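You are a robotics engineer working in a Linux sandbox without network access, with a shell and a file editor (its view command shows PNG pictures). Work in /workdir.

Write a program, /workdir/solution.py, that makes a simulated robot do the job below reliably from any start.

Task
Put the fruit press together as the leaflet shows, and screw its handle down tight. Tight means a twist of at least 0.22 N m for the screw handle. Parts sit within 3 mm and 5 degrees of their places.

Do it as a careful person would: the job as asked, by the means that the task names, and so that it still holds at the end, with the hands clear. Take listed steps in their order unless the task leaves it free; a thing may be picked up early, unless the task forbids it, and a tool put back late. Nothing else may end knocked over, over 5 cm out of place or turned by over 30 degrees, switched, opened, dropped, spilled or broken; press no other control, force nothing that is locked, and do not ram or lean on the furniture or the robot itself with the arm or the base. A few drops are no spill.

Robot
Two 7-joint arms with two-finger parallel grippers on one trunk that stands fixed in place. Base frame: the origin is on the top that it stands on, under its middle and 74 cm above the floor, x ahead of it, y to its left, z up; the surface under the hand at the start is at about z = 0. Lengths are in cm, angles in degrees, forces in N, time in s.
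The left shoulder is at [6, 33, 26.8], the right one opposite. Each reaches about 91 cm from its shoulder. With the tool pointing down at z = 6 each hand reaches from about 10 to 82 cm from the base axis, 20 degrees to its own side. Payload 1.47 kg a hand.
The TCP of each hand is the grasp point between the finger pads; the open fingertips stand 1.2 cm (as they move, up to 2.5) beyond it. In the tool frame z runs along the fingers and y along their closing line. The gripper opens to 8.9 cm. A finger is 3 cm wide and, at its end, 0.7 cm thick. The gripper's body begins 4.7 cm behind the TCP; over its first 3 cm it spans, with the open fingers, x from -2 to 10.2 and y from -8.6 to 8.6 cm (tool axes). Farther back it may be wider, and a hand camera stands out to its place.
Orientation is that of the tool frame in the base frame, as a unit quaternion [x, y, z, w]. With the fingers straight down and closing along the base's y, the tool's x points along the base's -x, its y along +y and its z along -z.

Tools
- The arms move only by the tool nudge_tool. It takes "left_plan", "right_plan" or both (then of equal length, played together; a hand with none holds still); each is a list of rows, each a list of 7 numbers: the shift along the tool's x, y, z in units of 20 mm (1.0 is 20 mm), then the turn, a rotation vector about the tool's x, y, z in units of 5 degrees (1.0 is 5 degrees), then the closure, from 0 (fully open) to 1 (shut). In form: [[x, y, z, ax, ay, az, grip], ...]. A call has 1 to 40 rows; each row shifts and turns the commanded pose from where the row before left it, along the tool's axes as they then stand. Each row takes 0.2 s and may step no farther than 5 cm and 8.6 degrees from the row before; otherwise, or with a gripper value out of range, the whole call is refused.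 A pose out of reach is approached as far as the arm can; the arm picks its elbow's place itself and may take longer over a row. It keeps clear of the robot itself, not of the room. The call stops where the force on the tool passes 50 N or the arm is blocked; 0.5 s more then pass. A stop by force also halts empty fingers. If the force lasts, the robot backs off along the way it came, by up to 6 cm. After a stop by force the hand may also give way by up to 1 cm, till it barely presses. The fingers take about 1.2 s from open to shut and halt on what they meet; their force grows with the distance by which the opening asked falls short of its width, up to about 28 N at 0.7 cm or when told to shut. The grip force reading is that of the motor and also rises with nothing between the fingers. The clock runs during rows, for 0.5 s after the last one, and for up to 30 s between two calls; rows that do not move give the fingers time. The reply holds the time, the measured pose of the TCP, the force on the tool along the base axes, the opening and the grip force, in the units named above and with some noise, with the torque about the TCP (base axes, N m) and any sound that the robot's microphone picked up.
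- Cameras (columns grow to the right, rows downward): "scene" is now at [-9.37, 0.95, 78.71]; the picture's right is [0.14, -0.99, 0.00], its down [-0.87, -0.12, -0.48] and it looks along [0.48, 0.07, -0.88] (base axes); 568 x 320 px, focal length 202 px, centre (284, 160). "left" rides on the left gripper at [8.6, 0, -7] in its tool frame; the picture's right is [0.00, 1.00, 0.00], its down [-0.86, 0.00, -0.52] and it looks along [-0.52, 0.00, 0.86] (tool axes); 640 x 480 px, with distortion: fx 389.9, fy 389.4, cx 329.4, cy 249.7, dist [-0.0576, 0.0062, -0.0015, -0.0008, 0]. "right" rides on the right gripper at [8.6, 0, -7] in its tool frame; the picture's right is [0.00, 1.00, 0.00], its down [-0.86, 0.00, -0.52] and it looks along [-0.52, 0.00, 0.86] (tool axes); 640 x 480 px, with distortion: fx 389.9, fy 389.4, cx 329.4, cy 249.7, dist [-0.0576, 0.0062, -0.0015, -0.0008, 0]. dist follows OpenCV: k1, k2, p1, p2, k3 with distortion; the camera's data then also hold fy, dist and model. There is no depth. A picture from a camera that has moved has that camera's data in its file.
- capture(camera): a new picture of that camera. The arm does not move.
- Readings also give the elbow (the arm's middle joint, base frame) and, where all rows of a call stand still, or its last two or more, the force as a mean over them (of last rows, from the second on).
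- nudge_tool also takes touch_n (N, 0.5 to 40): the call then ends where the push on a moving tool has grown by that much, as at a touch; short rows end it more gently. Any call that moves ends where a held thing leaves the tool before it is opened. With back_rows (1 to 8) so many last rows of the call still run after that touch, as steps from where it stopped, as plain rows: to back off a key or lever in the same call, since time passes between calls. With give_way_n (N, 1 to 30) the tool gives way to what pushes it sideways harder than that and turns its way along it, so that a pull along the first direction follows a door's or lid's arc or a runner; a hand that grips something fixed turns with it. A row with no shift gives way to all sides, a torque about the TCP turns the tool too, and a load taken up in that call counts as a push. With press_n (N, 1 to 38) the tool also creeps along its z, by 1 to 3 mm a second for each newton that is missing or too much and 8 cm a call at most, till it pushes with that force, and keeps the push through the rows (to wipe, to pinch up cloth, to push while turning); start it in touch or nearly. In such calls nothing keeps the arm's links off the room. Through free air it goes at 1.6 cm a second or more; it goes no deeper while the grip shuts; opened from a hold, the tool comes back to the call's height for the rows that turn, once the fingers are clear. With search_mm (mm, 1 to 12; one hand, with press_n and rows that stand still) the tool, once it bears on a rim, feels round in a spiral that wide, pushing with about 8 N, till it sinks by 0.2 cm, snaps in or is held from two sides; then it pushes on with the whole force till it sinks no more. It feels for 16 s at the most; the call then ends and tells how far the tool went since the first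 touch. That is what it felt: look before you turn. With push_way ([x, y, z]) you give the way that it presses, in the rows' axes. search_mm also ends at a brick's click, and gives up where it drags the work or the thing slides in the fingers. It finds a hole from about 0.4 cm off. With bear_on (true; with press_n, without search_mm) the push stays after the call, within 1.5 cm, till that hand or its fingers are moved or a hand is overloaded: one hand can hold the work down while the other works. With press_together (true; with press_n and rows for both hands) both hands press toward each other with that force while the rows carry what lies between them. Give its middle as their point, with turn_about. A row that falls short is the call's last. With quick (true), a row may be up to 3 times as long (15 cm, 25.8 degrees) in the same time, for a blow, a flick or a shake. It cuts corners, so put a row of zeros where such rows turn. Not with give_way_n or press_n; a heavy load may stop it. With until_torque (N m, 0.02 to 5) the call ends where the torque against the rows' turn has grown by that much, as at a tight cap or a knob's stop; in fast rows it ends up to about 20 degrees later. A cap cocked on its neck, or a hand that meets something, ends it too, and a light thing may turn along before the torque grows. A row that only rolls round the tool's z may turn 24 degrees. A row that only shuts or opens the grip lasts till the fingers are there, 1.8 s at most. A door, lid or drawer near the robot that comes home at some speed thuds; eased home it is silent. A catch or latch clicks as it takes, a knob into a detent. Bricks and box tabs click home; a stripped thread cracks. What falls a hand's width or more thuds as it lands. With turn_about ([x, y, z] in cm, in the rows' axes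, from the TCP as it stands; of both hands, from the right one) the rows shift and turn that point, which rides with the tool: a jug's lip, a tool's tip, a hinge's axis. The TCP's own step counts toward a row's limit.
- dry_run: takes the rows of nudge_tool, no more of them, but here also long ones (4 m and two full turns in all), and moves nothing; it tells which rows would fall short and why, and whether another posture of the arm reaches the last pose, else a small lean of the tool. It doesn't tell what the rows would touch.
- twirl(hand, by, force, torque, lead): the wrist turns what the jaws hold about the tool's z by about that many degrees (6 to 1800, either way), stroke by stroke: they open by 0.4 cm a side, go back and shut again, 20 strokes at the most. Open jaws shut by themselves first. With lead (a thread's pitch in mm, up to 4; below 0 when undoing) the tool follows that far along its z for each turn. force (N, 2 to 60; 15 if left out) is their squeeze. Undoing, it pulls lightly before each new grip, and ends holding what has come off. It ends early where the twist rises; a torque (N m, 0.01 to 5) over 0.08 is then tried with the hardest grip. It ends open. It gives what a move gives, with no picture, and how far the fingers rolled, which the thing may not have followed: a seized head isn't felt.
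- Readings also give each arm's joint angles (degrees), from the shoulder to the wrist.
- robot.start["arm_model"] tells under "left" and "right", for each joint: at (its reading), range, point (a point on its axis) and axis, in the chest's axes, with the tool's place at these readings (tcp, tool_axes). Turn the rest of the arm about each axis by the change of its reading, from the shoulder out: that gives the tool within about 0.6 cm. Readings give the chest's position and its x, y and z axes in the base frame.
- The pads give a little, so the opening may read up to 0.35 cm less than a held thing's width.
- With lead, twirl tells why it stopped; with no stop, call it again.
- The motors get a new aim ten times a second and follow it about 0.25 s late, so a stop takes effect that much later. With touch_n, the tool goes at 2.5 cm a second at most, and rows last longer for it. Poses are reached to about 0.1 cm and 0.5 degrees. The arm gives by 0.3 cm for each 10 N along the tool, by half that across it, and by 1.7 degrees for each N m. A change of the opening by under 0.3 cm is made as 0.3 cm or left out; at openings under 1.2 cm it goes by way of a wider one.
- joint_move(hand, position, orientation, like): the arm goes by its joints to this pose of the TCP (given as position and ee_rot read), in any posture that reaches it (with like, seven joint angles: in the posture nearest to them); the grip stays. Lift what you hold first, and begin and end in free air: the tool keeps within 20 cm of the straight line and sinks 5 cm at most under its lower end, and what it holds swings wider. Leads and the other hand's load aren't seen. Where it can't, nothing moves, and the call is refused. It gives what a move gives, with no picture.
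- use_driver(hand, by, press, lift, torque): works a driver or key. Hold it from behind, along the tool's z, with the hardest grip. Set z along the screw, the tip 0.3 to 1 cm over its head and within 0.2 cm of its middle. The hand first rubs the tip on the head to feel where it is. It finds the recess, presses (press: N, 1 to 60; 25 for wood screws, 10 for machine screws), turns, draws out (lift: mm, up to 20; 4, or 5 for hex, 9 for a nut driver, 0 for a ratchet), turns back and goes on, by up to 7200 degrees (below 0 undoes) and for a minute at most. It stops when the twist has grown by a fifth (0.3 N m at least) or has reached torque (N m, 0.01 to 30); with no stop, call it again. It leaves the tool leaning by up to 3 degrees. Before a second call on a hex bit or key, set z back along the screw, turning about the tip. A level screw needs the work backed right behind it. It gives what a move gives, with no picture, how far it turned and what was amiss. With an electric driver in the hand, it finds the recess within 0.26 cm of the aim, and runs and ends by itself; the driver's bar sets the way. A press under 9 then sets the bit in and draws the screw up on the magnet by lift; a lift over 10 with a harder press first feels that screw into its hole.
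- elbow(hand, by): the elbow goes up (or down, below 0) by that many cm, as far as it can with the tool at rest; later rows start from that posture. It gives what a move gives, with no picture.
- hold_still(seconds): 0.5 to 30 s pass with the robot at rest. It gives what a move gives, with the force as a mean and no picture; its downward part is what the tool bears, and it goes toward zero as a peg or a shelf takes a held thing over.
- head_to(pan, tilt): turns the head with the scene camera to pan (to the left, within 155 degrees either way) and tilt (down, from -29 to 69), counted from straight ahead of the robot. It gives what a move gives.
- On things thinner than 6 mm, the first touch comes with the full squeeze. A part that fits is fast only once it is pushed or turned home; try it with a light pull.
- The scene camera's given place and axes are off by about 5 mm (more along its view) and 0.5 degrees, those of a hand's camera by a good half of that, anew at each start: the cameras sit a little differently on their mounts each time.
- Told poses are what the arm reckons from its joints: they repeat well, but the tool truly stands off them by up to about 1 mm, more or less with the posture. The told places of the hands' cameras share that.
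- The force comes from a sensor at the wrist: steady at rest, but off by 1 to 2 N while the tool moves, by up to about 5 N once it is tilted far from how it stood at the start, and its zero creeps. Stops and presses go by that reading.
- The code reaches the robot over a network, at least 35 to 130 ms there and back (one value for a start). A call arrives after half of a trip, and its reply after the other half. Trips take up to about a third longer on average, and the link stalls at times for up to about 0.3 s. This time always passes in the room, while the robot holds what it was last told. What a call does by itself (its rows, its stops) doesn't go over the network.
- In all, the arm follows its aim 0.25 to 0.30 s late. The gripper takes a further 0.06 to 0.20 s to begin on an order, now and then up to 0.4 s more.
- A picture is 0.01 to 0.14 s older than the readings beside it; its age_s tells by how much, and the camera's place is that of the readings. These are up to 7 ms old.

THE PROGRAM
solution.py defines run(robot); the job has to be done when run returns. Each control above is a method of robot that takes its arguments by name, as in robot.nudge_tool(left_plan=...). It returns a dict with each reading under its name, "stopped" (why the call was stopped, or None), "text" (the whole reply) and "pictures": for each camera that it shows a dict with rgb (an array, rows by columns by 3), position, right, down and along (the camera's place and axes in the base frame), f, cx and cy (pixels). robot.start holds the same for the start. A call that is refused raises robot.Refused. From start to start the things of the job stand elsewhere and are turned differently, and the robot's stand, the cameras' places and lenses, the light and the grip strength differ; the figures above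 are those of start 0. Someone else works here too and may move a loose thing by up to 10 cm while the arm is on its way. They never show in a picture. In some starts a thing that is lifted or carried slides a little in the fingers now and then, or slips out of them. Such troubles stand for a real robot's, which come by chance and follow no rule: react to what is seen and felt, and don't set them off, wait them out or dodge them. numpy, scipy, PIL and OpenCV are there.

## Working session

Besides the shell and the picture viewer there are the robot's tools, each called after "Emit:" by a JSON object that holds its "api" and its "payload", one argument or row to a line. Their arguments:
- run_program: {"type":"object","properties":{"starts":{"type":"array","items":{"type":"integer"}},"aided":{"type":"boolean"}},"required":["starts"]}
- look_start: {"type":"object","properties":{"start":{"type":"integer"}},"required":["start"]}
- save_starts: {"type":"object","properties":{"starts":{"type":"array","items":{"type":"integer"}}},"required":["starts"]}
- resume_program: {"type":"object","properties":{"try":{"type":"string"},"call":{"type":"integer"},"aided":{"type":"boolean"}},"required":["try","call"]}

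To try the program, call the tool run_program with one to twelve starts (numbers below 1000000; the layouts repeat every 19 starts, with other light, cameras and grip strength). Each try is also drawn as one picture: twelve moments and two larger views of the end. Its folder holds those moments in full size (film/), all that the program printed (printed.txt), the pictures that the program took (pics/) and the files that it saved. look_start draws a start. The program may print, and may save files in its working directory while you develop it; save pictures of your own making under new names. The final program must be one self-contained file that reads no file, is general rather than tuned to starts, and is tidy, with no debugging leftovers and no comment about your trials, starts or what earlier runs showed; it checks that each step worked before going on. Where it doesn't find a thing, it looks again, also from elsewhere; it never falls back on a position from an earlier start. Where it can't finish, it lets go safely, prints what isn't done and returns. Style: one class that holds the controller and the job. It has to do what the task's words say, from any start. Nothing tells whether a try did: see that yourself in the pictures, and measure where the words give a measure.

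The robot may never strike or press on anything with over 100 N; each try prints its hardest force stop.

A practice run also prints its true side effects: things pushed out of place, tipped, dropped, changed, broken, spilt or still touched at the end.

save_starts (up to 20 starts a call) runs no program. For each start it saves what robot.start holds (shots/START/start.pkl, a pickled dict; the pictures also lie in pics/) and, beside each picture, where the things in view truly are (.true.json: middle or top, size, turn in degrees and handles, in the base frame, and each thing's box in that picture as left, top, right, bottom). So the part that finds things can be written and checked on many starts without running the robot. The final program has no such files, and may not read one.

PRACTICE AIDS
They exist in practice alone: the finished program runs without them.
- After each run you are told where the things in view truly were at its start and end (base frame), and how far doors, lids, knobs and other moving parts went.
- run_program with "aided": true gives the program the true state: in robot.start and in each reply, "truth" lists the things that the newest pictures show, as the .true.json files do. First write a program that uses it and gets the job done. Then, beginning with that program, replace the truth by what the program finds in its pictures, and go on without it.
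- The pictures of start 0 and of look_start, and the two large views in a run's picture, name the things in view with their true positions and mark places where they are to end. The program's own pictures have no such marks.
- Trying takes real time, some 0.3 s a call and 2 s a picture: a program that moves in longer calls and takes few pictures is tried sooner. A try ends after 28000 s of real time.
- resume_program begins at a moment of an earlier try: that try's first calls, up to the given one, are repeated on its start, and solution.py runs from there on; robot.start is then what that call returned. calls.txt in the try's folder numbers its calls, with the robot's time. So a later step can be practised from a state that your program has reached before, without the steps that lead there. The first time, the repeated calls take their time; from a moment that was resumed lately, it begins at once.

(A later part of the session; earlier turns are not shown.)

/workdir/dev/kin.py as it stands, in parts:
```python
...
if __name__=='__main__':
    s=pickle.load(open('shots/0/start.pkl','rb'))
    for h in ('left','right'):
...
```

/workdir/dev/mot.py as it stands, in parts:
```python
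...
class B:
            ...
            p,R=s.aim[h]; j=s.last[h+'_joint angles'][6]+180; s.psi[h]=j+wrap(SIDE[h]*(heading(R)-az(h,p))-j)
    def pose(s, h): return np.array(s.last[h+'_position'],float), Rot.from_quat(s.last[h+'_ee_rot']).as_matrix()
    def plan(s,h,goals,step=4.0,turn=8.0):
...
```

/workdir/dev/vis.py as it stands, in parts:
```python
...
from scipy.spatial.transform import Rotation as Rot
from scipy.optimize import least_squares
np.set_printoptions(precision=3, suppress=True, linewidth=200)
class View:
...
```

View /tmp/m.png

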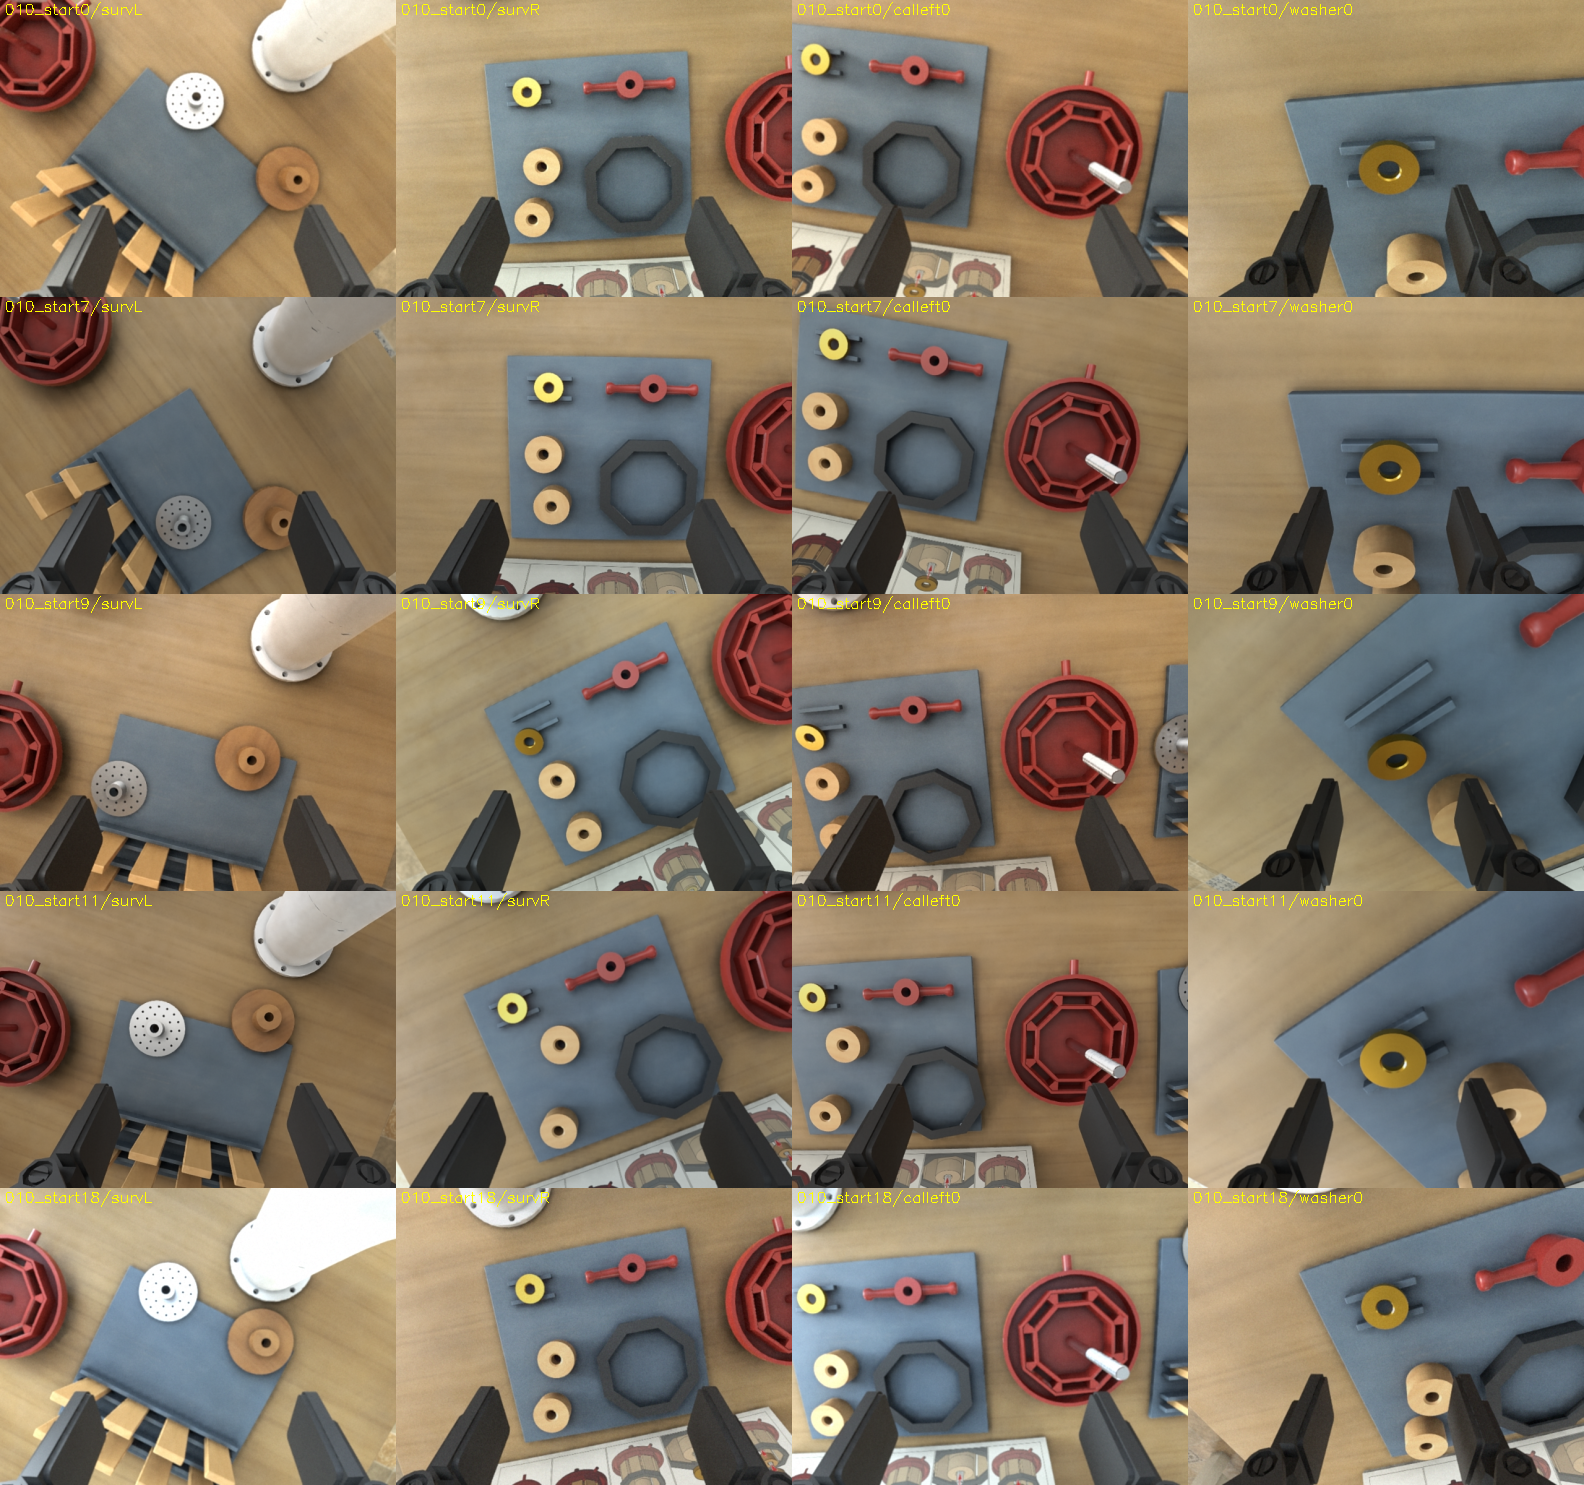

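```bash
mkdir -p /workdir/src && cd /workdir && cat > src/a_head.py <<'EOF'
"""Puts the fruit press together as its leaflet shows and screws the handle tight.

Lengths are in cm, angles in degrees. A pose is a 4 x 4 matrix in the base frame; a part's own
frame has its origin in the middle of its underside and z up. Parts are found by fitting the
edges of their shapes to the pictures of the hand cameras.
"""
import itertools
import time
from types import SimpleNamespace

import cv2
import numpy as np
from scipy.spatial.transform import Rotation

EOF
cat > src/b_geom.py <<'EOF'

# ---------------------------------------------------------------- poses

def frame(place=(0, 0, 0), turn=(0, 0, 0)):
    """The pose with this place and this rotation vector."""
    pose = np.eye(4)
    pose[:3, :3] = cv2.Rodrigues(np.radians(np.asarray(turn, float)))[0]
    pose[:3, 3] = place
    return pose


def yawed(angle):
    return frame(turn=(0, 0, angle))


def pitched(angle):
    return frame(turn=(0, angle, 0))


def raised(height):
    return frame((0, 0, height))


def inverse(pose):
    return np.linalg.inv(pose)


def carried(pose, points):
    return np.asarray(points, float) @ pose[:3, :3].T + pose[:3, 3]


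def turn_of(pose):
    return Rotation.from_matrix(pose[:3, :3]).as_rotvec(degrees=True)


def wrapped(angle, period=360):
    return (angle + period / 2) % period - period / 2


def heading(pose):
    """How far the pose's y axis is turned from the base's, seen from above."""
    return np.degrees(np.arctan2(-pose[0, 1], pose[1, 1]))


def tilt(pose):
    return np.degrees(np.arccos(np.clip(pose[2, 2], -1, 1)))


def apart(a, b):
    return np.linalg.norm(a[:3, 3] - b[:3, 3])


def grid(*axes):
    return np.array(list(itertools.product(*axes)), float)


def span(half, step):
    count = round(half / step)
    return np.arange(-count, count + 1) * step


# ---------------------------------------------------------------- shapes
# An edge point is a row of place and tangent; a solid is convex, a row for each of its planes.

def circle(radius, z):
    angle = np.linspace(0, 2 * np.pi, int(20 + 7 * radius), endpoint=False)
    cos, sin = np.cos(angle), np.sin(angle)
    return np.c_[radius * cos, radius * sin, np.full_like(cos, z), -sin, cos, 0 * cos]


def line(start, end, count):
    way = np.subtract(end, start)
    return np.c_[np.linspace(start, end, count), np.tile(way / np.linalg.norm(way), (count, 1))]


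def moved(pose, edges):
    return np.c_[carried(pose, edges[:, :3]), edges[:, 3:] @ pose[:3, :3].T]


def eightfold(edges):
    return np.vstack([moved(yawed(45 * k), edges) for k in range(8)])


def octagon(apothem, z, half):
    return eightfold(line((apothem, -half, z), (apothem, half, z), 6))


def cylinder(radius, low, high):
    normals = circle(1, 0)[:, :3]
    return np.vstack([np.c_[normals, np.full(len(normals), -radius)],
                      [0, 0, -1, low], [0, 0, 1, -high]])


def box(low, high):
    return np.vstack([np.c_[-np.eye(3), low], np.c_[np.eye(3), np.negative(high)]])


def wall(inner, outer, low, high):
    """An eight-sided wall, as eight solids."""
    side = np.vstack([box((inner, -9, low), (outer, 9, high)),
                      [-0.383, 0.924, 0, 0], [-0.383, -0.924, 0, 0]])
    return [side @ yawed(45 * k) for k in range(8)]


def new_shape(name, colour, skin, edges, solids, rods=(), period=0, **more):
    """skin: points that show the colour; rods: (radius, end, end) of round pieces, whose outline
    depends on the view; period: the turn about z after which it looks the same, 0 if round."""
    return SimpleNamespace(name=name, colour=colour, skin=np.asarray(skin)[:, :3],
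                           edges=np.vstack(edges), solids=solids, rods=rods, period=period, **more)


def round_shape(name, colour, tiers, hole, **more):
    """A stack of cylinders (radius, low, high) with a hole through it; the top one is gripped."""
    radius, _, height = tiers[-1]
    wide, _, shoulder = tiers[0]
    skin = circle((wide + (radius if len(tiers) > 1 else hole)) / 2, shoulder)[::3]
    edges = [circle(r, z) for r, low, high in tiers for z in (low, high)] + [circle(hole, height)]
    return new_shape(name, colour, skin, edges, [cylinder(*tier) for tier in tiers],
                     [(r, (0, 0, low), (0, 0, high)) for r, low, high in tiers if high - low > 1],
                     height=height, width=2 * radius, **more)


def base_shape():
    pocket_ends = np.vstack([line((5.35, y, 4.63), (5.85, y, 4.63), 3) for y in (-1.806, 1.806)])
    edges = [octagon(6.615, 4.745, 2.2), octagon(4.525, 4.72, 1.5), octagon(5.083, 4.545, 1.4),
             octagon(6.106, 4.517, 1.4), eightfold(pocket_ends), circle(8.249, 3.923)]
    solids = [cylinder(8.8, 0, FLOOR), cylinder(0.55, FLOOR, SPINDLE_TOP),
              *wall(4.55, 6.6, FLOOR, 4.45)]
    return new_shape("base", "red", circle(7.6, 3.9)[::4], edges, solids, period=45)


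def stave_shape():
    edges = [line((x, y, 1), (x, y, 9.5), 10) for x in (-1.8, 1.8) for y in (-0.5, 0.5)]
    for z in (0, 10):
        edges += [line((-1.5, y, z), (1.5, y, z), 8) for y in (-0.5, 0.5)]
        edges += [line((x, -0.25, z), (x, 0.25, z), 4) for x in (-1.8, 1.8)]
    skin = grid((-1.2, 0, 1.2), [0], (5, 8, 10))
    return new_shape("stave", "wood", skin, edges, [box((-1.8, -0.5, 0), (1.8, 0.5, 10))],
                     period=180, height=10, width=1.0, depth=2.0)


def rack_shape():
    """The eight staves as they stand in their rack."""
    edges = [moved(slot, STAVE.edges[STAVE.edges[:, 2] > 4]) for slot in RACK_SLOTS]
    skin = np.vstack([carried(slot, STAVE.skin[2::3]) for slot in RACK_SLOTS])
    solids = [STAVE.solids[0] @ inverse(slot) for slot in RACK_SLOTS]
    return new_shape("rack of staves", "wood", skin, edges, solids, period=180)


def hoop_shape():
    edges = [octagon(6.6, 1.7, 2.4), octagon(5.15, 1.7, 1.8), octagon(6.6, 0, 2.4),
             octagon(5.15, 1.3, 1.8)]
    solids = wall(5.15, 6.6, 1.3, 1.7) + wall(6.2, 6.6, 0, 1.3)
    return new_shape("hoop", "black", circle(6.0, 1.7)[::4], edges, solids, period=45,
                     height=1.7, width=1.45, depth=1.1)


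def handle_shape():
    shape = round_shape("handle", "red", [(1.7, 0, 2.4)], 0.65, depth=1.8)
    shape.period = 180
    for side in (-1, 1):
        shape.rods += [(0.55, (2.0 * side, 0, 1.2), (3.2 * side, 0, 1.2)),
                       (0.55, (3.5 * side, 0, 1.2), (4.7 * side, 0, 1.2))]
        shape.skin = np.vstack([shape.skin, grid(side * np.arange(2.5, 6, 0.8), [0], [1.3])])
    shape.solids.append(cylinder(0.55, -6, 6) @ inverse(raised(1.2) @ pitched(90)))
    return shape


FLOOR = 2.6
SPINDLE_TOP = 16.3
POCKETS = [yawed(45 * k) @ frame((0, 5.6, FLOOR)) for k in range(8)]
RACK_SLOTS = [frame((x, y, 0)) for y in (-2.5, 2.5) for x in (-9.9, -3.3, 3.3, 9.9)]
BASE = base_shape()
STAVE = stave_shape()
RACK = rack_shape()
HOOP = hoop_shape()
HANDLE = handle_shape()
DISC = round_shape("sieve disc", "steel", [(4.3, 0, 0.4), (1.2, 0.4, 2.4)], 0.65, depth=1.4)
PLATE = round_shape("pressing plate", "wood", [(4.8, 0, 1.4), (1.8, 1.4, 4.0)], 0.65, depth=1.4)
SPACER = round_shape("spacer block", "wood", [(2.4, 0, 2.6)], 0.65, depth=1.5)
WASHER = round_shape("washer", "brass", [(1.9, 0, 0.6)], 0.65, depth=0.5)


def fingertip(opening):
    """How far the fingertips stand beyond the TCP: they swing on links."""
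    return np.sqrt(5.5 ** 2 - (opening / 2 - 0.894) ** 2) - 3.0


def finger_corners(opening):
    """The convex pieces of both fingers, each as its corners in the tool frame."""
    pieces = [[(1.5, 0, 0.7, 0), (1.6, 0, 1.3, 4.0)], [(1.7, -0.6, 2.0, 4.0), (1.9, -2.0, 4.2, 8.0)]]
    return [np.vstack([grid((-x, x), (side * (opening / 2 + near), side * (opening / 2 + far)),
                            [fingertip(opening) - back]) for x, near, far, back in piece])
            for side in (-1, 1) for piece in pieces]

EOF
cat > src/c_vis.py <<'EOF'

# ---------------------------------------------------------------- pictures

def camera_pose(picture):
    pose = frame(picture["position"])
    axes = np.array([picture["right"], picture["down"], picture["along"]]).T
    pose[:3, :3] = Rotation.from_matrix(axes).as_matrix()
    return pose


def colour_masks(rgb):
    """Wide classes of colour, which hold in any of the room's lights."""
    hue, saturation, value = cv2.split(cv2.cvtColor(rgb / 255, cv2.COLOR_RGB2HSV))
    return {"red": (abs(wrapped(hue)) < 16) & (saturation > 0.3),
            "wood": (hue > 12) & (hue < 65) & (saturation > 0.1) & (value > 0.25),
            "brass": (hue > 33) & (hue < 70) & (saturation > 0.3),
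            "steel": (saturation < 0.25) & (value > 0.3),
            "black": (saturation < 0.4) & (value < 0.42)}


def edge_distances(image):
    """For eight directions, how far each pixel is from an edge that runs that way."""
    gx, gy = (cv2.Sobel(image, cv2.CV_32F, *order) for order in ((1, 0), (0, 1)))
    channel = np.hypot(gx, gy).argmax(2)[..., None]
    gx, gy = (np.take_along_axis(g, channel, 2)[..., 0] for g in (gx, gy))
    edge = cv2.Canny(np.int16(gx * 8), np.int16(gy * 8), 70, 130, L2gradient=True) > 0
    way = np.degrees(np.arctan2(gx, -gy))
    return np.array([cv2.distanceTransform(
        np.uint8(~edge | (abs(wrapped(way - 22.5 * k, 180)) > 22.5)), cv2.DIST_L2, 3)
        for k in range(8)])


def new_view(picture, correction=np.eye(4)):
    """A picture, made ready for fitting; correction is where its camera truly sits."""
    rgb = picture["rgb"].astype(np.float32)
    free = np.zeros(rgb.shape[:2], np.uint8)
    free[4:-4, 4:-4] = 1
    smooth = cv2.GaussianBlur(rgb, (0, 0), 1.1)
    return SimpleNamespace(
        pose=camera_pose(picture) @ correction, centre=np.array([picture["cx"], picture["cy"]]),
        focal=np.array([picture["f"], picture.get("fy", picture["f"])]),
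        lens=picture.get("dist", [0] * 5), free=free, image=cv2.GaussianBlur(rgb, (0, 0), 0.7),
        colours=colour_masks(smooth), distances=edge_distances(22 * np.sqrt(smooth + 5)))


def project(view, points, correction=np.eye(4)):
    local = carried(inverse(view.pose @ correction), points)
    depth = np.maximum(local[..., 2], 0.1)
    x, y = local[..., 0] / depth, local[..., 1] / depth
    k1, k2, p1, p2, k3 = view.lens
    r = np.minimum(x * x + y * y, 2)
    gain = 1 + r * (k1 + r * (k2 + r * k3))
    return np.stack([x * gain + 2 * p1 * x * y + p2 * (r + 2 * x * x),
                     y * gain + 2 * p2 * x * y + p1 * (r + 2 * y * y)], -1) * view.focal + view.centre


def pixels(view, points):
    """The rows and columns where points show; those outside fall on the picture's border."""
    spot = np.clip(np.rint(project(view, points)), 0, np.array(view.free.shape[::-1]) - 1)
    return spot[..., 1].astype(int), spot[..., 0].astype(int)


def mask_fingers(view, tool, opening):
    for corners in finger_corners(opening):
        hull = cv2.convexHull(np.int32(np.rint(project(view, carried(tool, corners)))))
        cv2.fillConvexPoly(view.free, hull, 0)


def solids_of(parts):
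    return [solid @ inverse(part.pose) for part in parts for solid in part.shape.solids]


def hidden(eye, points, solids):
    """Which points lie behind or within one of the solids."""
    behind = np.zeros(len(points), bool)
    for planes in solids:
        slope = (points - eye) @ planes[:, :3].T + 1e-9
        cross = -(planes[:, :3] @ eye + planes[:, 3] + 0.04) / slope
        enter = np.where(slope < 0, cross, 0).max(1)
        behind |= enter < np.where(slope > 0, cross, 1).min(1).clip(max=1)
    return behind


def outline(view, shape, pose, screens=()):
    """The edges of a shape that face the camera and that no screening solid hides."""
    eye = carried(inverse(pose), view.pose[:3, 3])
    edges = [shape.edges]
    for radius, start, end in shape.rods:
        axis = line(start, end, 7)[1:-1]
        across = np.cross(axis[0, 3:], eye - start)
        distance = max(np.linalg.norm(across), 1.01 * radius)
        sine = radius / distance
        toward = np.cross(across, axis[0, 3:]) * sine
        for side in (-1, 1):
            edges.append(axis + np.r_[(toward + side * across * np.sqrt(1 - sine ** 2)) * sine, 0, 0, 0])
    edges = np.vstack(edges)
    return edges[~hidden(eye, edges[:, :3], shape.solids + [solid @ pose for solid in screens])]


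def picture_edges(view, edges):
    """Where edges show in the picture, and their directions there."""
    spots = project(view, edges[:, :3])
    ways = project(view, edges[:, :3] + 0.01 * edges[:, 3:]) - spots
    return spots, ways / (np.linalg.norm(ways, axis=1, keepdims=True) + 1e-9)


def likeness(view, shape, pose, shifts=np.zeros((1, 3)), slack=0.0, screens=(), most=400):
    """From 0 to 1, how well the picture shows the shape at the pose, for each shift of it."""
    edges = moved(pose, outline(view, shape, pose, screens))
    if len(edges) < 12:
        return np.zeros(len(shifts))
    edges = edges[np.linspace(0, len(edges) - 1, min(most, len(edges))).astype(int)]
    ways = picture_edges(view, edges)[1]
    bins = np.rint(np.arctan2(ways[:, 1], ways[:, 0]) * 8 / np.pi).astype(int) % 8
    rows, columns = pixels(view, edges[:, :3] + shifts[:, None])
    reach = 1.2 + slack * view.focal[0] / apart(view.pose, pose)
    free = view.free[rows, columns]
    near = np.clip(1.6 - view.distances[bins, rows, columns] / reach, 0, 1)
    edge_share = (near * free).sum(1) / np.maximum(free.sum(1), 0.6 * len(edges))
    skin = carried(pose, shape.skin)
    skin = skin[~hidden(view.pose[:3, 3], skin, screens)]
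    rows, columns = pixels(view, skin + shifts[:, None])
    free = view.free[rows, columns]
    colour_share = (view.colours[shape.colour][rows, columns] * free).sum(1) / free.sum(1).clip(1)
    return edge_share * np.minimum(1, 0.2 + 1.2 * colour_share)


def nearest_edges(view, edges, reach):
    """The picture's edges within reach of the given ones: which have one, its spot, its normal."""
    spots, ways = picture_edges(view, edges)
    normals = np.c_[-ways[:, 1], ways[:, 0]]
    offsets = span(reach + 1, 0.5)
    across = spots[:, None] + normals[:, None] * offsets[:, None]
    profile = sum(cv2.remap(view.image, np.float32(across + along * ways[:, None]), None,
                            cv2.INTER_LINEAR) for along in (-1.5, 0, 1.5)) / 3
    step = np.linalg.norm(profile[:, 2:] - profile[:, :-2], axis=2)
    before, here, after = step[:, :-2], step[:, 1:-1], step[:, 2:]
    offsets = offsets[2:-2]
    peaks = here * (here >= after) * (here > before) * np.exp(-0.85 * (offsets / reach) ** 2)
    best = np.arange(len(edges)), peaks.argmax(1)
    fine = 0.25 * (before - after)[best] / np.minimum((before - 2 * here + after)[best], -1e-6)
    found = (peaks[best] > 3) & (view.free[pixels(view, edges[:, :3])] > 0)
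    return found, (spots + normals * (offsets[best[1]] + fine)[:, None])[found], normals[found]


def fit_edges(views, shape, prior, spread, screens=(), start=None, camera_spread=0.0,
              reaches=(4, 3, 2, 1.5)):
    """The pose that lays the shape's edges on those of the pictures, and the correction of the
    camera that goes with it. spread: how far it may be from the prior, along and about its axes."""
    scale = np.r_[spread, np.full(6, camera_spread)]
    loose = np.flatnonzero(scale)
    state = np.zeros(12)
    if start is not None:
        change = inverse(prior) @ start
        state[:6] = np.r_[change[:3, 3], turn_of(change)] * (scale[:6] > 0)

    def poses(x):
        return prior @ frame(x[:3], x[3:6]), frame(x[6:9], x[9:])

    def misfit(x):
        pose, correction = poses(x)
        return np.concatenate([np.zeros(0)] + [
            ((project(view, carried(pose, points), correction) - spots) * normals).sum(1)
            for view, points, spots, normals in pairs])

    for reach in reaches:
        pose, correction = poses(state)
        pairs = []
        for view in views:
            shifted = SimpleNamespace(**{**vars(view), "pose": view.pose @ correction})
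            edges = outline(shifted, shape, pose, screens)
            if len(edges):
                found, spots, normals = nearest_edges(shifted, moved(pose, edges), reach)
                pairs.append((view, edges[found, :3], spots, normals))
        for _ in range(3):
            error = misfit(state)
            slopes = np.array([(misfit(state + 1e-3 * np.eye(12)[i]) - error) / 1e-3 for i in loose])
            weighted = slopes / (1 + (error * 3 / reach) ** 2)
            stiffness = scale[loose] ** -2.0
            state[loose] -= np.linalg.solve(weighted @ slopes.T + np.diag(stiffness),
                                            weighted @ error + stiffness * state[loose])
    return poses(state)


def home_in(view, shape, guess, shifts, turns, spread, screens=()):
    """The best pose near a guess, and its likeness; shifts and turns are in the guess's axes."""
    shifts = shifts @ guess[:3, :3].T
    tries = []
    for turn in turns:
        pose = guess @ turn
        scores = likeness(view, shape, pose, shifts, 0.1, screens, 80)
        tries.append((scores.max(), frame(shifts[scores.argmax()]) @ pose))
    starts = [pose for _, pose in sorted(tries, key=lambda entry: -entry[0])[:3]]
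    fits = [fit_edges([view], shape, guess, spread, screens, start)[0] for start in starts]
    return max(((likeness(view, shape, pose, screens=screens)[0], pose) for pose in fits),
               key=lambda entry: entry[0])


def candidates(view, shape, rests, around, radius, screens=()):
    """The likeliest poses of a shape within a radius of a place; rests: the ways it may lie."""
    shifts = grid(span(3, 0.6), span(3, 0.6), [0])
    tries = []
    for tile in grid(span(radius, 6), span(radius, 6), [0]) + [*around[:2], 0]:
        for rest in rests:
            pose = frame(tile) @ rest
            if view.free[pixels(view, pose[:3, 3] + shifts)].any():
                scores = likeness(view, shape, pose, shifts, 0.35, screens, 60)
                tries.append((scores.max(), frame(shifts[scores.argmax()]) @ pose))
    best = []
    for score, pose in sorted(tries, key=lambda entry: -entry[0]):
        if score > 0.45 and len(best) < 4 and all(apart(pose, other) > 2 for other in best):
            best.append(pose)
    return best

EOF
cat > dev/lib.py <<'EOF'
import pickle,glob,os,sys
for f in ('a_head','b_geom','c_vis'): exec(open(f'/workdir/src/{f}.py').read())
np.set_printoptions(precision=3, suppress=True, linewidth=200)
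def tool_of(d):
    p,R=d['pose']; T=frame(p); T[:3,:3]=R; return T
def load(f,corr=np.eye(4),w=None):
    d=pickle.load(open(f+'.pkl','rb')); v=new_view(d['pic'],corr); v.rgb=d['pic']['rgb']; v.truth=d.get('truth')
    v.tool=tool_of(d); v.w=d.get('w',8.88) if w is None else w
    mask_fingers(v,v.tool,v.w); return v
def draw(v,items,scale=2,crop=None,screens=(),label=''):
    im=v.rgb[...,::-1].copy(); b=cv2.morphologyEx(v.free,cv2.MORPH_GRADIENT,np.ones((2,2)))>0; im[b]=(255,0,255)
    im=cv2.resize(im,None,fx=scale,fy=scale,interpolation=cv2.INTER_CUBIC); uv=np.zeros((1,2))
    for sh,T in items:
        uv=(project(v,carried(T,outline(v,sh,T,screens)[:,:3]))+.5)*scale-.5
        for u in uv:
            if np.all(np.abs(u)<1e4): cv2.circle(im,(int(u[0]*16),int(u[1]*16)),18,(0,255,0),-1,cv2.LINE_AA,4)
    if crop:
        c=np.clip(((uv.min(0)+uv.max(0))/2).astype(int),crop,np.array(im.shape[1::-1])-crop); im=im[c[1]-crop:c[1]+crop,c[0]-crop:c[0]+crop].copy()
    cv2.putText(im,label,(4,14),0,0.5,(0,255,255),1)
    return im
def sheet(ims,cols,f='/tmp/m.png'):
    ims=list(ims)
    while len(ims)%cols: ims.append(ims[0]*0)
    cv2.imwrite(f,np.vstack([np.hstack(ims[i:i+cols]) for i in range(0,len(ims),cols)]))
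RUNS=['runs/009_start5']+[f'runs/010_start{i}' for i in (0,7,9,11,18)]
def truth(run,name): return [t for t in pickle.load(open(run+'/start.pkl','rb'))['truth'] if name in t['name']]
def desc(T): return f'{T[:3,3]} h{heading(T):.2f} t{tilt(T):.1f}'
EOF
cat > dev/t_cal.py <<'EOF'
exec(open('dev/lib.py').read())
out={}
for run in RUNS:
    t=truth(run,'base')[0]; yaw=t['yaw']+90; c=carried(frame([*t['centre'][:2],0])@yawed(yaw),[.9,0,0])
    for h in ('left','right'):
        t0=time.time(); V=[load(f'{run}/cal{h}{i}') for i in range(4)]; t1=time.time()
        C=candidates(V[0],BASE,[yawed(a) for a in range(0,45,9)],c+[3,-2,0],6); t2=time.time()
        s,T=max((home_in(V[0],BASE,g,grid(span(.6,.2),span(.6,.2),[0]),[yawed(a) for a in (-3,0,3)],[1,1,.3,.3,.3,5]) for g in C),key=lambda e:e[0]); t3=time.time()
        T=frame([*T[:2,3],0])@yawed(heading(T))
        T2,corr=fit_edges(V,BASE,T,[1,1,.05,0,0,5],camera_spread=.3,reaches=(8,6,5,4,3,2,2)); t4=time.time()
        for v in V: v.pose=v.pose@corr
        print(run[-7:],h,len(C),f'{s:.2f}',T2[:3,3]-c,f'{wrapped(heading(T2)-yaw,45):.2f}',corr[:3,3],turn_of(corr),np.array([likeness(v,BASE,T2)[0] for v in V]),np.diff([t0,t1,t2,t3,t4]).round(1))
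        out[run,h]=corr
pickle.dump(out,open('dev/corr.pkl','wb'))
EOF
python3 dev/t_cal.py
```

```text
_start5 left 4 0.93 [ 0.063 -0.011  0.033] -0.02 [-0.12  -0.029  0.057] [ 0.218  0.207 -0.106] [0.926 0.887 0.91  0.881] [0.5 0.1 0.2 0.1]
_start5 right 2 0.92 [ 0.039 -0.027  0.033] 0.15 [-0.01   0.24   0.285] [ 0.12   0.171 -0.1  ] [0.928 0.898 0.915 0.878] [0.4 0.1 0.1 0.2]
_start0 left 4 0.92 [-0.01  -0.023  0.056] -0.47 [-0.076 -0.249 -0.125] [ 0.041 -0.034  0.004] [0.917 0.884 0.879 0.888] [0.3 0.1 0.2 0.1]
_start0 right 4 0.93 [-0.039  0.038  0.036] -0.42 [ 0.075  0.056 -0.047] [ 0.174  0.352 -0.038] [0.921 0.897 0.921 0.904] [0.3 0.1 0.2 0.1]
_start7 left 1 0.93 [0.03  0.056 0.129] -0.37 [ 0.225  0.312 -0.183] [ 0.202 -0.17  -0.088] [0.921 0.872 0.923 0.893] [0.3 0.1 0.  0.1]
_start7 right 2 0.95 [ 0.057 -0.048 -0.03 ] -0.50 [ 0.09  -0.158  0.115] [0.122 0.06  0.109] [0.939 0.878 0.906 0.879] [0.3 0.1 0.1 0.1]
_start9 left 3 0.93 [-0.215 -0.596  0.049] 0.27 [-0.05  -0.189  0.336] [-0.293  0.149  0.042] [0.934 0.871 0.332 0.333] [0.4 0.2 0.2 0.1]
_start9 right 1 0.94 [-0.165 -0.047  0.05 ] 0.48 [-0.396  0.091 -0.226] [ 0.036  0.065 -0.125] [0.947 0.79  0.89  0.863] [0.3 0.1 0.  0.1]
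start11 left 1 0.92 [0.054 0.018 0.067] -0.28 [ 0.009  0.2   -0.9  ] [0.042 0.077 0.14 ] [0.909 0.857 0.933 0.901] [0.3 0.1 0.  0.1]
start11 right 1 0.57 [0.039 0.031 0.145] -0.19 [-0.083  0.146  1.093] [-0.102 -0.15   0.077] [0.938 0.86  0.846 0.88 ] [0.3 0.1 0.  0.1]
start18 left 2 0.89 [ 0.075 -0.037  0.331] -0.21 [ 0.233 -0.062  0.109] [-0.189  0.176 -0.059] [0.896 0.86  0.899 0.352] [0.3 0.1 0.1 0.1]
start18 right 4 0.91 [-0.096  0.118  0.056] -0.13 [0.098 0.022 0.121] [ 0.104 -0.027 -0.087] [0.916 0.898 0.918 0.893] [0.3 0.1 0.2 0.1]
```

```bash
cd /workdir && python3 - <<'EOF'
s=open('src/c_vis.py').read()
a=s.index('def fit_edges'); b=s.index('def home_in')
s=s[:a]+'''def fit_edges(view, shape, prior, spread, start, screens=()):
    """The pose near start that lays the shape's edges on those of the picture; spread tells how
    far it is likely to be from the prior, along and about the prior's axes."""
    change = inverse(prior) @ start
    state = np.r_[change[:3, 3], turn_of(change)]
    stiffness = np.asarray(spread, float) ** -2

    def pose(x):
        return prior @ frame(x[:3], x[3:])

    for reach in (4, 3, 2, 1.5):
        edges = outline(view, shape, pose(state), screens)
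        if len(edges) < 12:
            break
        found, spots, normals = nearest_edges(view, moved(pose(state), edges), reach)
        for _ in range(3):
            error, *stepped = (
                ((project(view, carried(pose(state + step), edges[found, :3])) - spots) * normals).sum(1)
                for step in 1e-3 * np.eye(7, 6, -1))
            slopes = (np.array(stepped) - error) / 1e-3
            weighted = slopes / (1 + (error * 3 / reach) ** 2)
            state -= np.linalg.solve(weighted @ slopes.T + np.diag(stiffness),
                                     weighted @ error + stiffness * state)
    return pose(state)


def fit_camera(views, poses):
    """From the base as it seems to stand in several views: its pose, where the camera truly sits,
    and the misfit in pixels that is left."""
    points = BASE.edges[::5, :3]
    seen = [project(view, carried(pose, points)) for view, pose in zip(views, poses)]
    first = frame((*poses[0][:2, 3], 0)) @ yawed(heading(poses[0]))
    spread = np.array([3, 3, 0.1, 10, 0.3, 0.3, 0.6, 0.3, 0.3, 0.3])

    def unpack(x):
        return first @ frame(x[:3], (0, 0, x[3])), frame(x[4:7], x[7:])

    def misfit(x):
        pose, correction = unpack(x)
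        return np.r_[np.ravel([project(view, carried(pose, points), correction) - spots
                               for view, spots in zip(views, seen)]), x / spread]

    answer = least_squares(misfit, np.zeros(10))
    return *unpack(answer.x), np.sqrt(np.mean(answer.fun ** 2))


'''+s[b:]
s=s.replace("fit_edges([view], shape, guess, spread, screens, start)[0]","fit_edges(view, shape, guess, spread, start, screens)")
open('src/c_vis.py','w').write(s)
s=open('src/a_head.py').read().replace("from scipy.spatial","from scipy.optimize import least_squares\nfrom scipy.spatial"); open('src/a_head.py','w').write(s)
EOF
cat > dev/t_cal.py <<'EOF'
exec(open('dev/lib.py').read())
out={}
for run in RUNS:
    t=truth(run,'base')[0]; yaw=t['yaw']+90; c=carried(frame([*t['centre'][:2],0])@yawed(yaw),[.9,0,0])
    for h in ('left','right'):
        V=[load(f'{run}/cal{h}{i}') for i in range(4)]; t1=time.time()
        C=candidates(V[0],BASE,[yawed(a) for a in range(0,45,9)],c+[3,-2,0],6)
        hi=lambda v,g: home_in(v,BASE,g,grid(span(1.4,.2),span(1.4,.2),span(.8,.8)),[yawed(a) for a in (-3,0,3)],[1,1,1,1,1,5])
        s,T=max((hi(V[0],g) for g in C),key=lambda e:e[0])
        T=frame([*T[:2,3],0])@yawed(heading(T))
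        F=[hi(v,T) for v in V]
        T2,corr,e=fit_camera(V,[f[1] for f in F])
        for v in V: v.pose=v.pose@corr
        print(run[-7:],h,np.array([f[0] for f in F]).round(2),T2[:3,3]-c,f'{wrapped(heading(T2)-yaw,45):.2f}',corr[:3,3],turn_of(corr),f'{e:.2f}',np.array([likeness(v,BASE,T2)[0] for v in V]).round(2),round(time.time()-t1,1))
        out[run,h]=corr; out[run,h,'base']=T2
pickle.dump(out,open('dev/corr.pkl','wb'))
EOF
python3 dev/t_cal.py
```

```text
_start5 left [0.93 0.9  0.9  0.88] [ 0.064 -0.011  0.032] -0.02 [-0.125 -0.044  0.047] [ 0.191  0.213 -0.113] 0.16 [0.93 0.89 0.91 0.88] 0.8
_start5 right [0.92 0.9  0.92 0.87] [ 0.038 -0.025  0.049] 0.16 [-0.018  0.199  0.268] [ 0.038  0.186 -0.106] 0.13 [0.92 0.89 0.91 0.87] 0.5
_start0 left [0.92 0.89 0.89 0.89] [-0.008 -0.023  0.06 ] -0.47 [-0.076 -0.253 -0.131] [ 0.031 -0.033  0.004] 0.15 [0.92 0.88 0.88 0.89] 0.6
_start0 right [0.93 0.9  0.93 0.91] [-0.037  0.038  0.036] -0.43 [ 0.082  0.044 -0.051] [ 0.15   0.341 -0.039] 0.11 [0.92 0.9  0.92 0.9 ] 0.6
_start7 left [0.93 0.87 0.92 0.89] [0.031 0.055 0.136] -0.37 [ 0.21   0.27  -0.197] [ 0.122 -0.146 -0.085] 0.16 [0.93 0.87 0.92 0.89] 0.5
_start7 right [0.95 0.88 0.91 0.87] [ 0.059 -0.048 -0.033] -0.50 [ 0.092 -0.17   0.116] [0.102 0.057 0.114] 0.16 [0.95 0.88 0.91 0.88] 0.6
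_start9 left [0.93 0.88 0.95 0.89] [-0.14   0.006  0.034] 0.29 [ 0.56  -0.085  0.361] [-0.129  0.144  0.038] 0.13 [0.93 0.88 0.95 0.89] 0.7
_start9 right [0.95 0.8  0.9  0.87] [-0.163 -0.046  0.052] 0.49 [-0.396  0.072 -0.229] [-0.001  0.067 -0.133] 0.14 [0.95 0.79 0.89 0.86] 0.6
start11 left [0.92 0.86 0.93 0.9 ] [0.056 0.017 0.069] -0.28 [-0.     0.177 -0.912] [-0.002  0.091  0.138] 0.14 [0.91 0.86 0.93 0.9 ] 0.7
start11 right [0.94 0.86 0.85 0.88] [0.038 0.032 0.151] -0.18 [-0.09   0.145  1.084] [-0.107 -0.136  0.071] 0.12 [0.94 0.86 0.84 0.88] 0.5
start18 left [0.89 0.85 0.91 0.89] [-0.007  0.1    0.023] -0.23 [ 0.354 -0.152  0.39 ] [-0.092  0.189 -0.045] 0.10 [0.9  0.86 0.91 0.89] 0.9
start18 right [0.92 0.89 0.92 0.9 ] [-0.095  0.118  0.057] -0.12 [0.1   0.022 0.112] [ 0.102 -0.029 -0.09 ] 0.11 [0.92 0.9  0.92 0.89] 0.6
```

```bash
cd /workdir && cat >> src/c_vis.py <<'EOF'

def refine(view, shape, guess, screens=()):
    """A resting part's pose near a guess, and its likeness; it may lie askew on an edge."""
    turns = [yawed(a) for a in ((-3, 0, 3) if shape.period else [0])]
    spread = [1, 1, 0.4, 0.3, 0.3, 6 if shape.period else 0.01]
    level = home_in(view, shape, guess, grid(span(0.8, 0.2), span(0.8, 0.2), span(0.8, 0.4)), turns,
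                    spread, screens)
    if shape in (BASE, RACK):
        return level
    turns = [frame(turn=carried(yawed(way), (angle, 0, 0)))
             for angle in (0, 7, 15) for way in range(0, 360 if angle else 1, 45)]
    spread[3:5] = 12, 12
    askew = home_in(view, shape, level[1], grid(span(0.6, 0.2), span(0.6, 0.2), span(0.4, 0.4)), turns,
                    spread, screens)
    return askew if askew[0] > level[0] + 0.03 else level


def resting_poses(shape, height):
    steps = np.arange(0, shape.period, 6) if shape.period else [0]
    return [raised(height) @ yawed(angle) for angle in steps]
EOF
cat > dev/t_find.py <<'EOF'
exec(open('dev/lib.py').read())
corr=pickle.load(open('dev/corr.pkl','rb')); ims=[]
NM={'disc':DISC,'plate':PLATE,'hoop':HOOP,'block':SPACER,'washer':WASHER,'handle':HANDLE}
for run in RUNS:
    for h,f,names in (('left','survL',['disc','plate']),('right','survR',['hoop','block','washer','handle'])):
        v=load(f'{run}/{f}',corr[run,h]); items=[]
        for n in names:
            sh=NM[n]; t0=time.time()
            C=candidates(v,sh,resting_poses(sh,0.8),carried(v.pose,[0,0,33]),24); t1=time.time()
            F=sorted((refine(v,sh,g) for g in C),key=lambda e:-e[0]); s=''
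            for sc,T in F:
                c=carried(T,[0,0,sh.height/2]); e=min((c-t['centre'] for t in truth(run,n)),key=np.linalg.norm)
                s+=f' | {sc:.2f} '+(f'{e.round(2)} t{tilt(T):.0f}' if np.linalg.norm(e)<1.5 else 'X')
                if np.linalg.norm(e)<1.5: items.append((sh,T))
            print(run[-7:],n,f'{t1-t0:.1f} {time.time()-t1:.1f}',s)
        ims.append(draw(v,items,1.25))
sheet(ims[:4],2)
EOF
python3 dev/t_find.py
```

```text
_start5 disc 0.1 0.3  | 0.88 [ 0.09  0.01 -0.1 ] t0 | 0.28 X | 0.27 X | 0.26 X
_start5 plate 0.1 0.3  | 0.86 [ 0.1  -0.   -0.13] t9 | 0.38 X | 0.31 X | 0.26 X
_start5 hoop 1.0 0.5  | 0.91 [ 0.01 -0.03 -0.06] t0 | 0.36 X | 0.35 [-0.87  1.12  0.28] t16 | 0.14 X
_start5 block 0.1 0.2  | 0.94 [ 0.08 -0.4  -0.34] t15 | 0.89 [ 0.09 -0.04 -0.2 ] t0 | 0.58 X | 0.42 X
_start5 washer 0.1 0.1  | 0.92 [ 0.02 -0.1  -0.25] t0
_start5 handle 4.1 0.6  | 0.86 [-0.01 -0.03 -0.15] t0 | 0.49 X | 0.43 X | 0.34 X
_start0 disc 0.2 0.4  | 0.71 [0.04 0.01 0.1 ] t9 | 0.36 [ 0.06 -0.19  0.1 ] t12 | 0.23 X | 0.21 X
_start0 plate 0.1 0.3  | 0.81 [ 0.03  0.05 -0.2 ] t7 | 0.36 X | 0.28 X | 0.23 X
_start0 hoop 1.0 0.6  | 0.89 [-0.04  0.09 -0.09] t0 | 0.51 X | 0.39 X | 0.38 X
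_start0 block 0.1 0.3  | 0.92 [-0.05  0.1  -0.06] t0 | 0.90 [-0.07  0.1  -0.03] t0 | 0.55 X | 0.45 X
_start0 washer 0.1 0.2  | 0.93 [-0.08  0.02 -0.22] t0 | 0.33 X | 0.32 X | 0.29 X
_start0 handle 3.7 0.5  | 0.86 [-0.09  0.07 -0.11] t2 | 0.52 X | 0.36 X | 0.33 X
_start7 disc 0.1 0.3  | 0.87 [-0.02  0.18 -0.18] t0 | 0.19 X | 0.16 X
_start7 plate 0.2 0.3  | 0.84 [-0.06  0.08 -0.06] t9 | 0.33 X | 0.23 X | 0.21 X
_start7 hoop 1.3 0.4  | 0.88 [ 0.01 -0.04 -0.11] t0 | 0.41 X | 0.34 X
_start7 block 0.1 0.2  | 0.96 [ 0.23 -0.27 -0.41] t13 | 0.91 [-0.   -0.04 -0.13] t0 | 0.46 X | 0.40 X
_start7 washer 0.1 0.2  | 0.94 [-0.04 -0.06 -0.25] t0 | 0.39 X | 0.36 X | 0.20 X
_start7 handle 4.1 0.5  | 0.86 [-0.01  0.01 -0.17] t0 | 0.46 X | 0.44 X | 0.37 X
_start9 disc 0.2 0.3  | 0.85 [-0.06 -0.04 -0.26] t0 | 0.24 X | 0.21 X | 0.21 X
_start9 plate 0.1 0.3  | 0.93 [-0.14  0.07 -0.24] t0 | 0.54 X | 0.27 X | 0.24 X
_start9 hoop 1.1 0.5  | 0.91 [-0.12 -0.02 -0.03] t0 | 0.91 [-0.11 -0.02 -0.05] t0 | 0.41 [0.15 0.49 0.12] t20 | 0.21 X
_start9 block 0.1 0.2  | 0.95 [ 0.24 -0.38 -0.34] t18 | 0.91 [-0.06 -0.03 -0.04] t0 | 0.43 X | 0.34 X
_start9 washer 0.1 0.2  | 0.89 [-0.11 -0.14 -0.35] t0 | 0.44 X | 0.37 X | 0.23 X
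_start9 handle 3.7 0.5  | 0.86 [-0.14 -0.04 -0.11] t0 | 0.44 X | 0.36 X | 0.26 X
start11 disc 0.1 0.2  | 0.84 [ 0.05 -0.01 -0.15] t0 | 0.19 X | 0.17 X
start11 plate 0.1 0.3  | 0.89 [-0.   -0.04 -0.12] t7 | 0.34 X | 0.29 X | 0.28 X
start11 hoop 1.1 0.5  | 0.84 [ 0.09 -0.03 -0.02] t0 | 0.84 [ 0.1  -0.03 -0.03] t0 | 0.33 X | 0.29 X
start11 block 0.1 0.3  | 0.94 [ 0.1  -0.2  -0.09] t7 | 0.88 [ 0.09 -0.02  0.03] t0 | 0.42 X | 0.41 X
start11 washer 0.1 0.4  | 0.89 [ 0.09 -0.07 -0.04] t0 | 0.32 X | 0.27 X | 0.21 X
start11 handle 4.2 1.0  | 0.85 [ 0.07 -0.04 -0.02] t0 | 0.45 X | 0.37 X | 0.32 X
start18 disc 0.1 0.1  | 0.70 [0.03 0.13 0.19] t0 | 0.19 X
start18 plate 0.1 0.3  | 0.91 [ 0.01  0.07 -0.19] t0 | 0.33 X | 0.33 X | 0.28 X
start18 hoop 1.0 0.5  | 0.85 [-0.04  0.04 -0.03] t0 | 0.43 X | 0.38 X | 0.36 X
start18 block 0.1 0.2  | 0.94 [ 0.17 -0.15 -0.28] t13 | 0.90 [-0.02  0.15  0.03] t0 | 0.39 X | 0.37 X
start18 washer 0.1 0.2  | 0.94 [-0.16 -0.01 -0.22] t13 | 0.45 X | 0.27 X | 0.25 X
start18 handle 4.4 0.4  | 0.85 [-0.07  0.08 -0.02] t0 | 0.41 X | 0.38 X | 0.35 X
```

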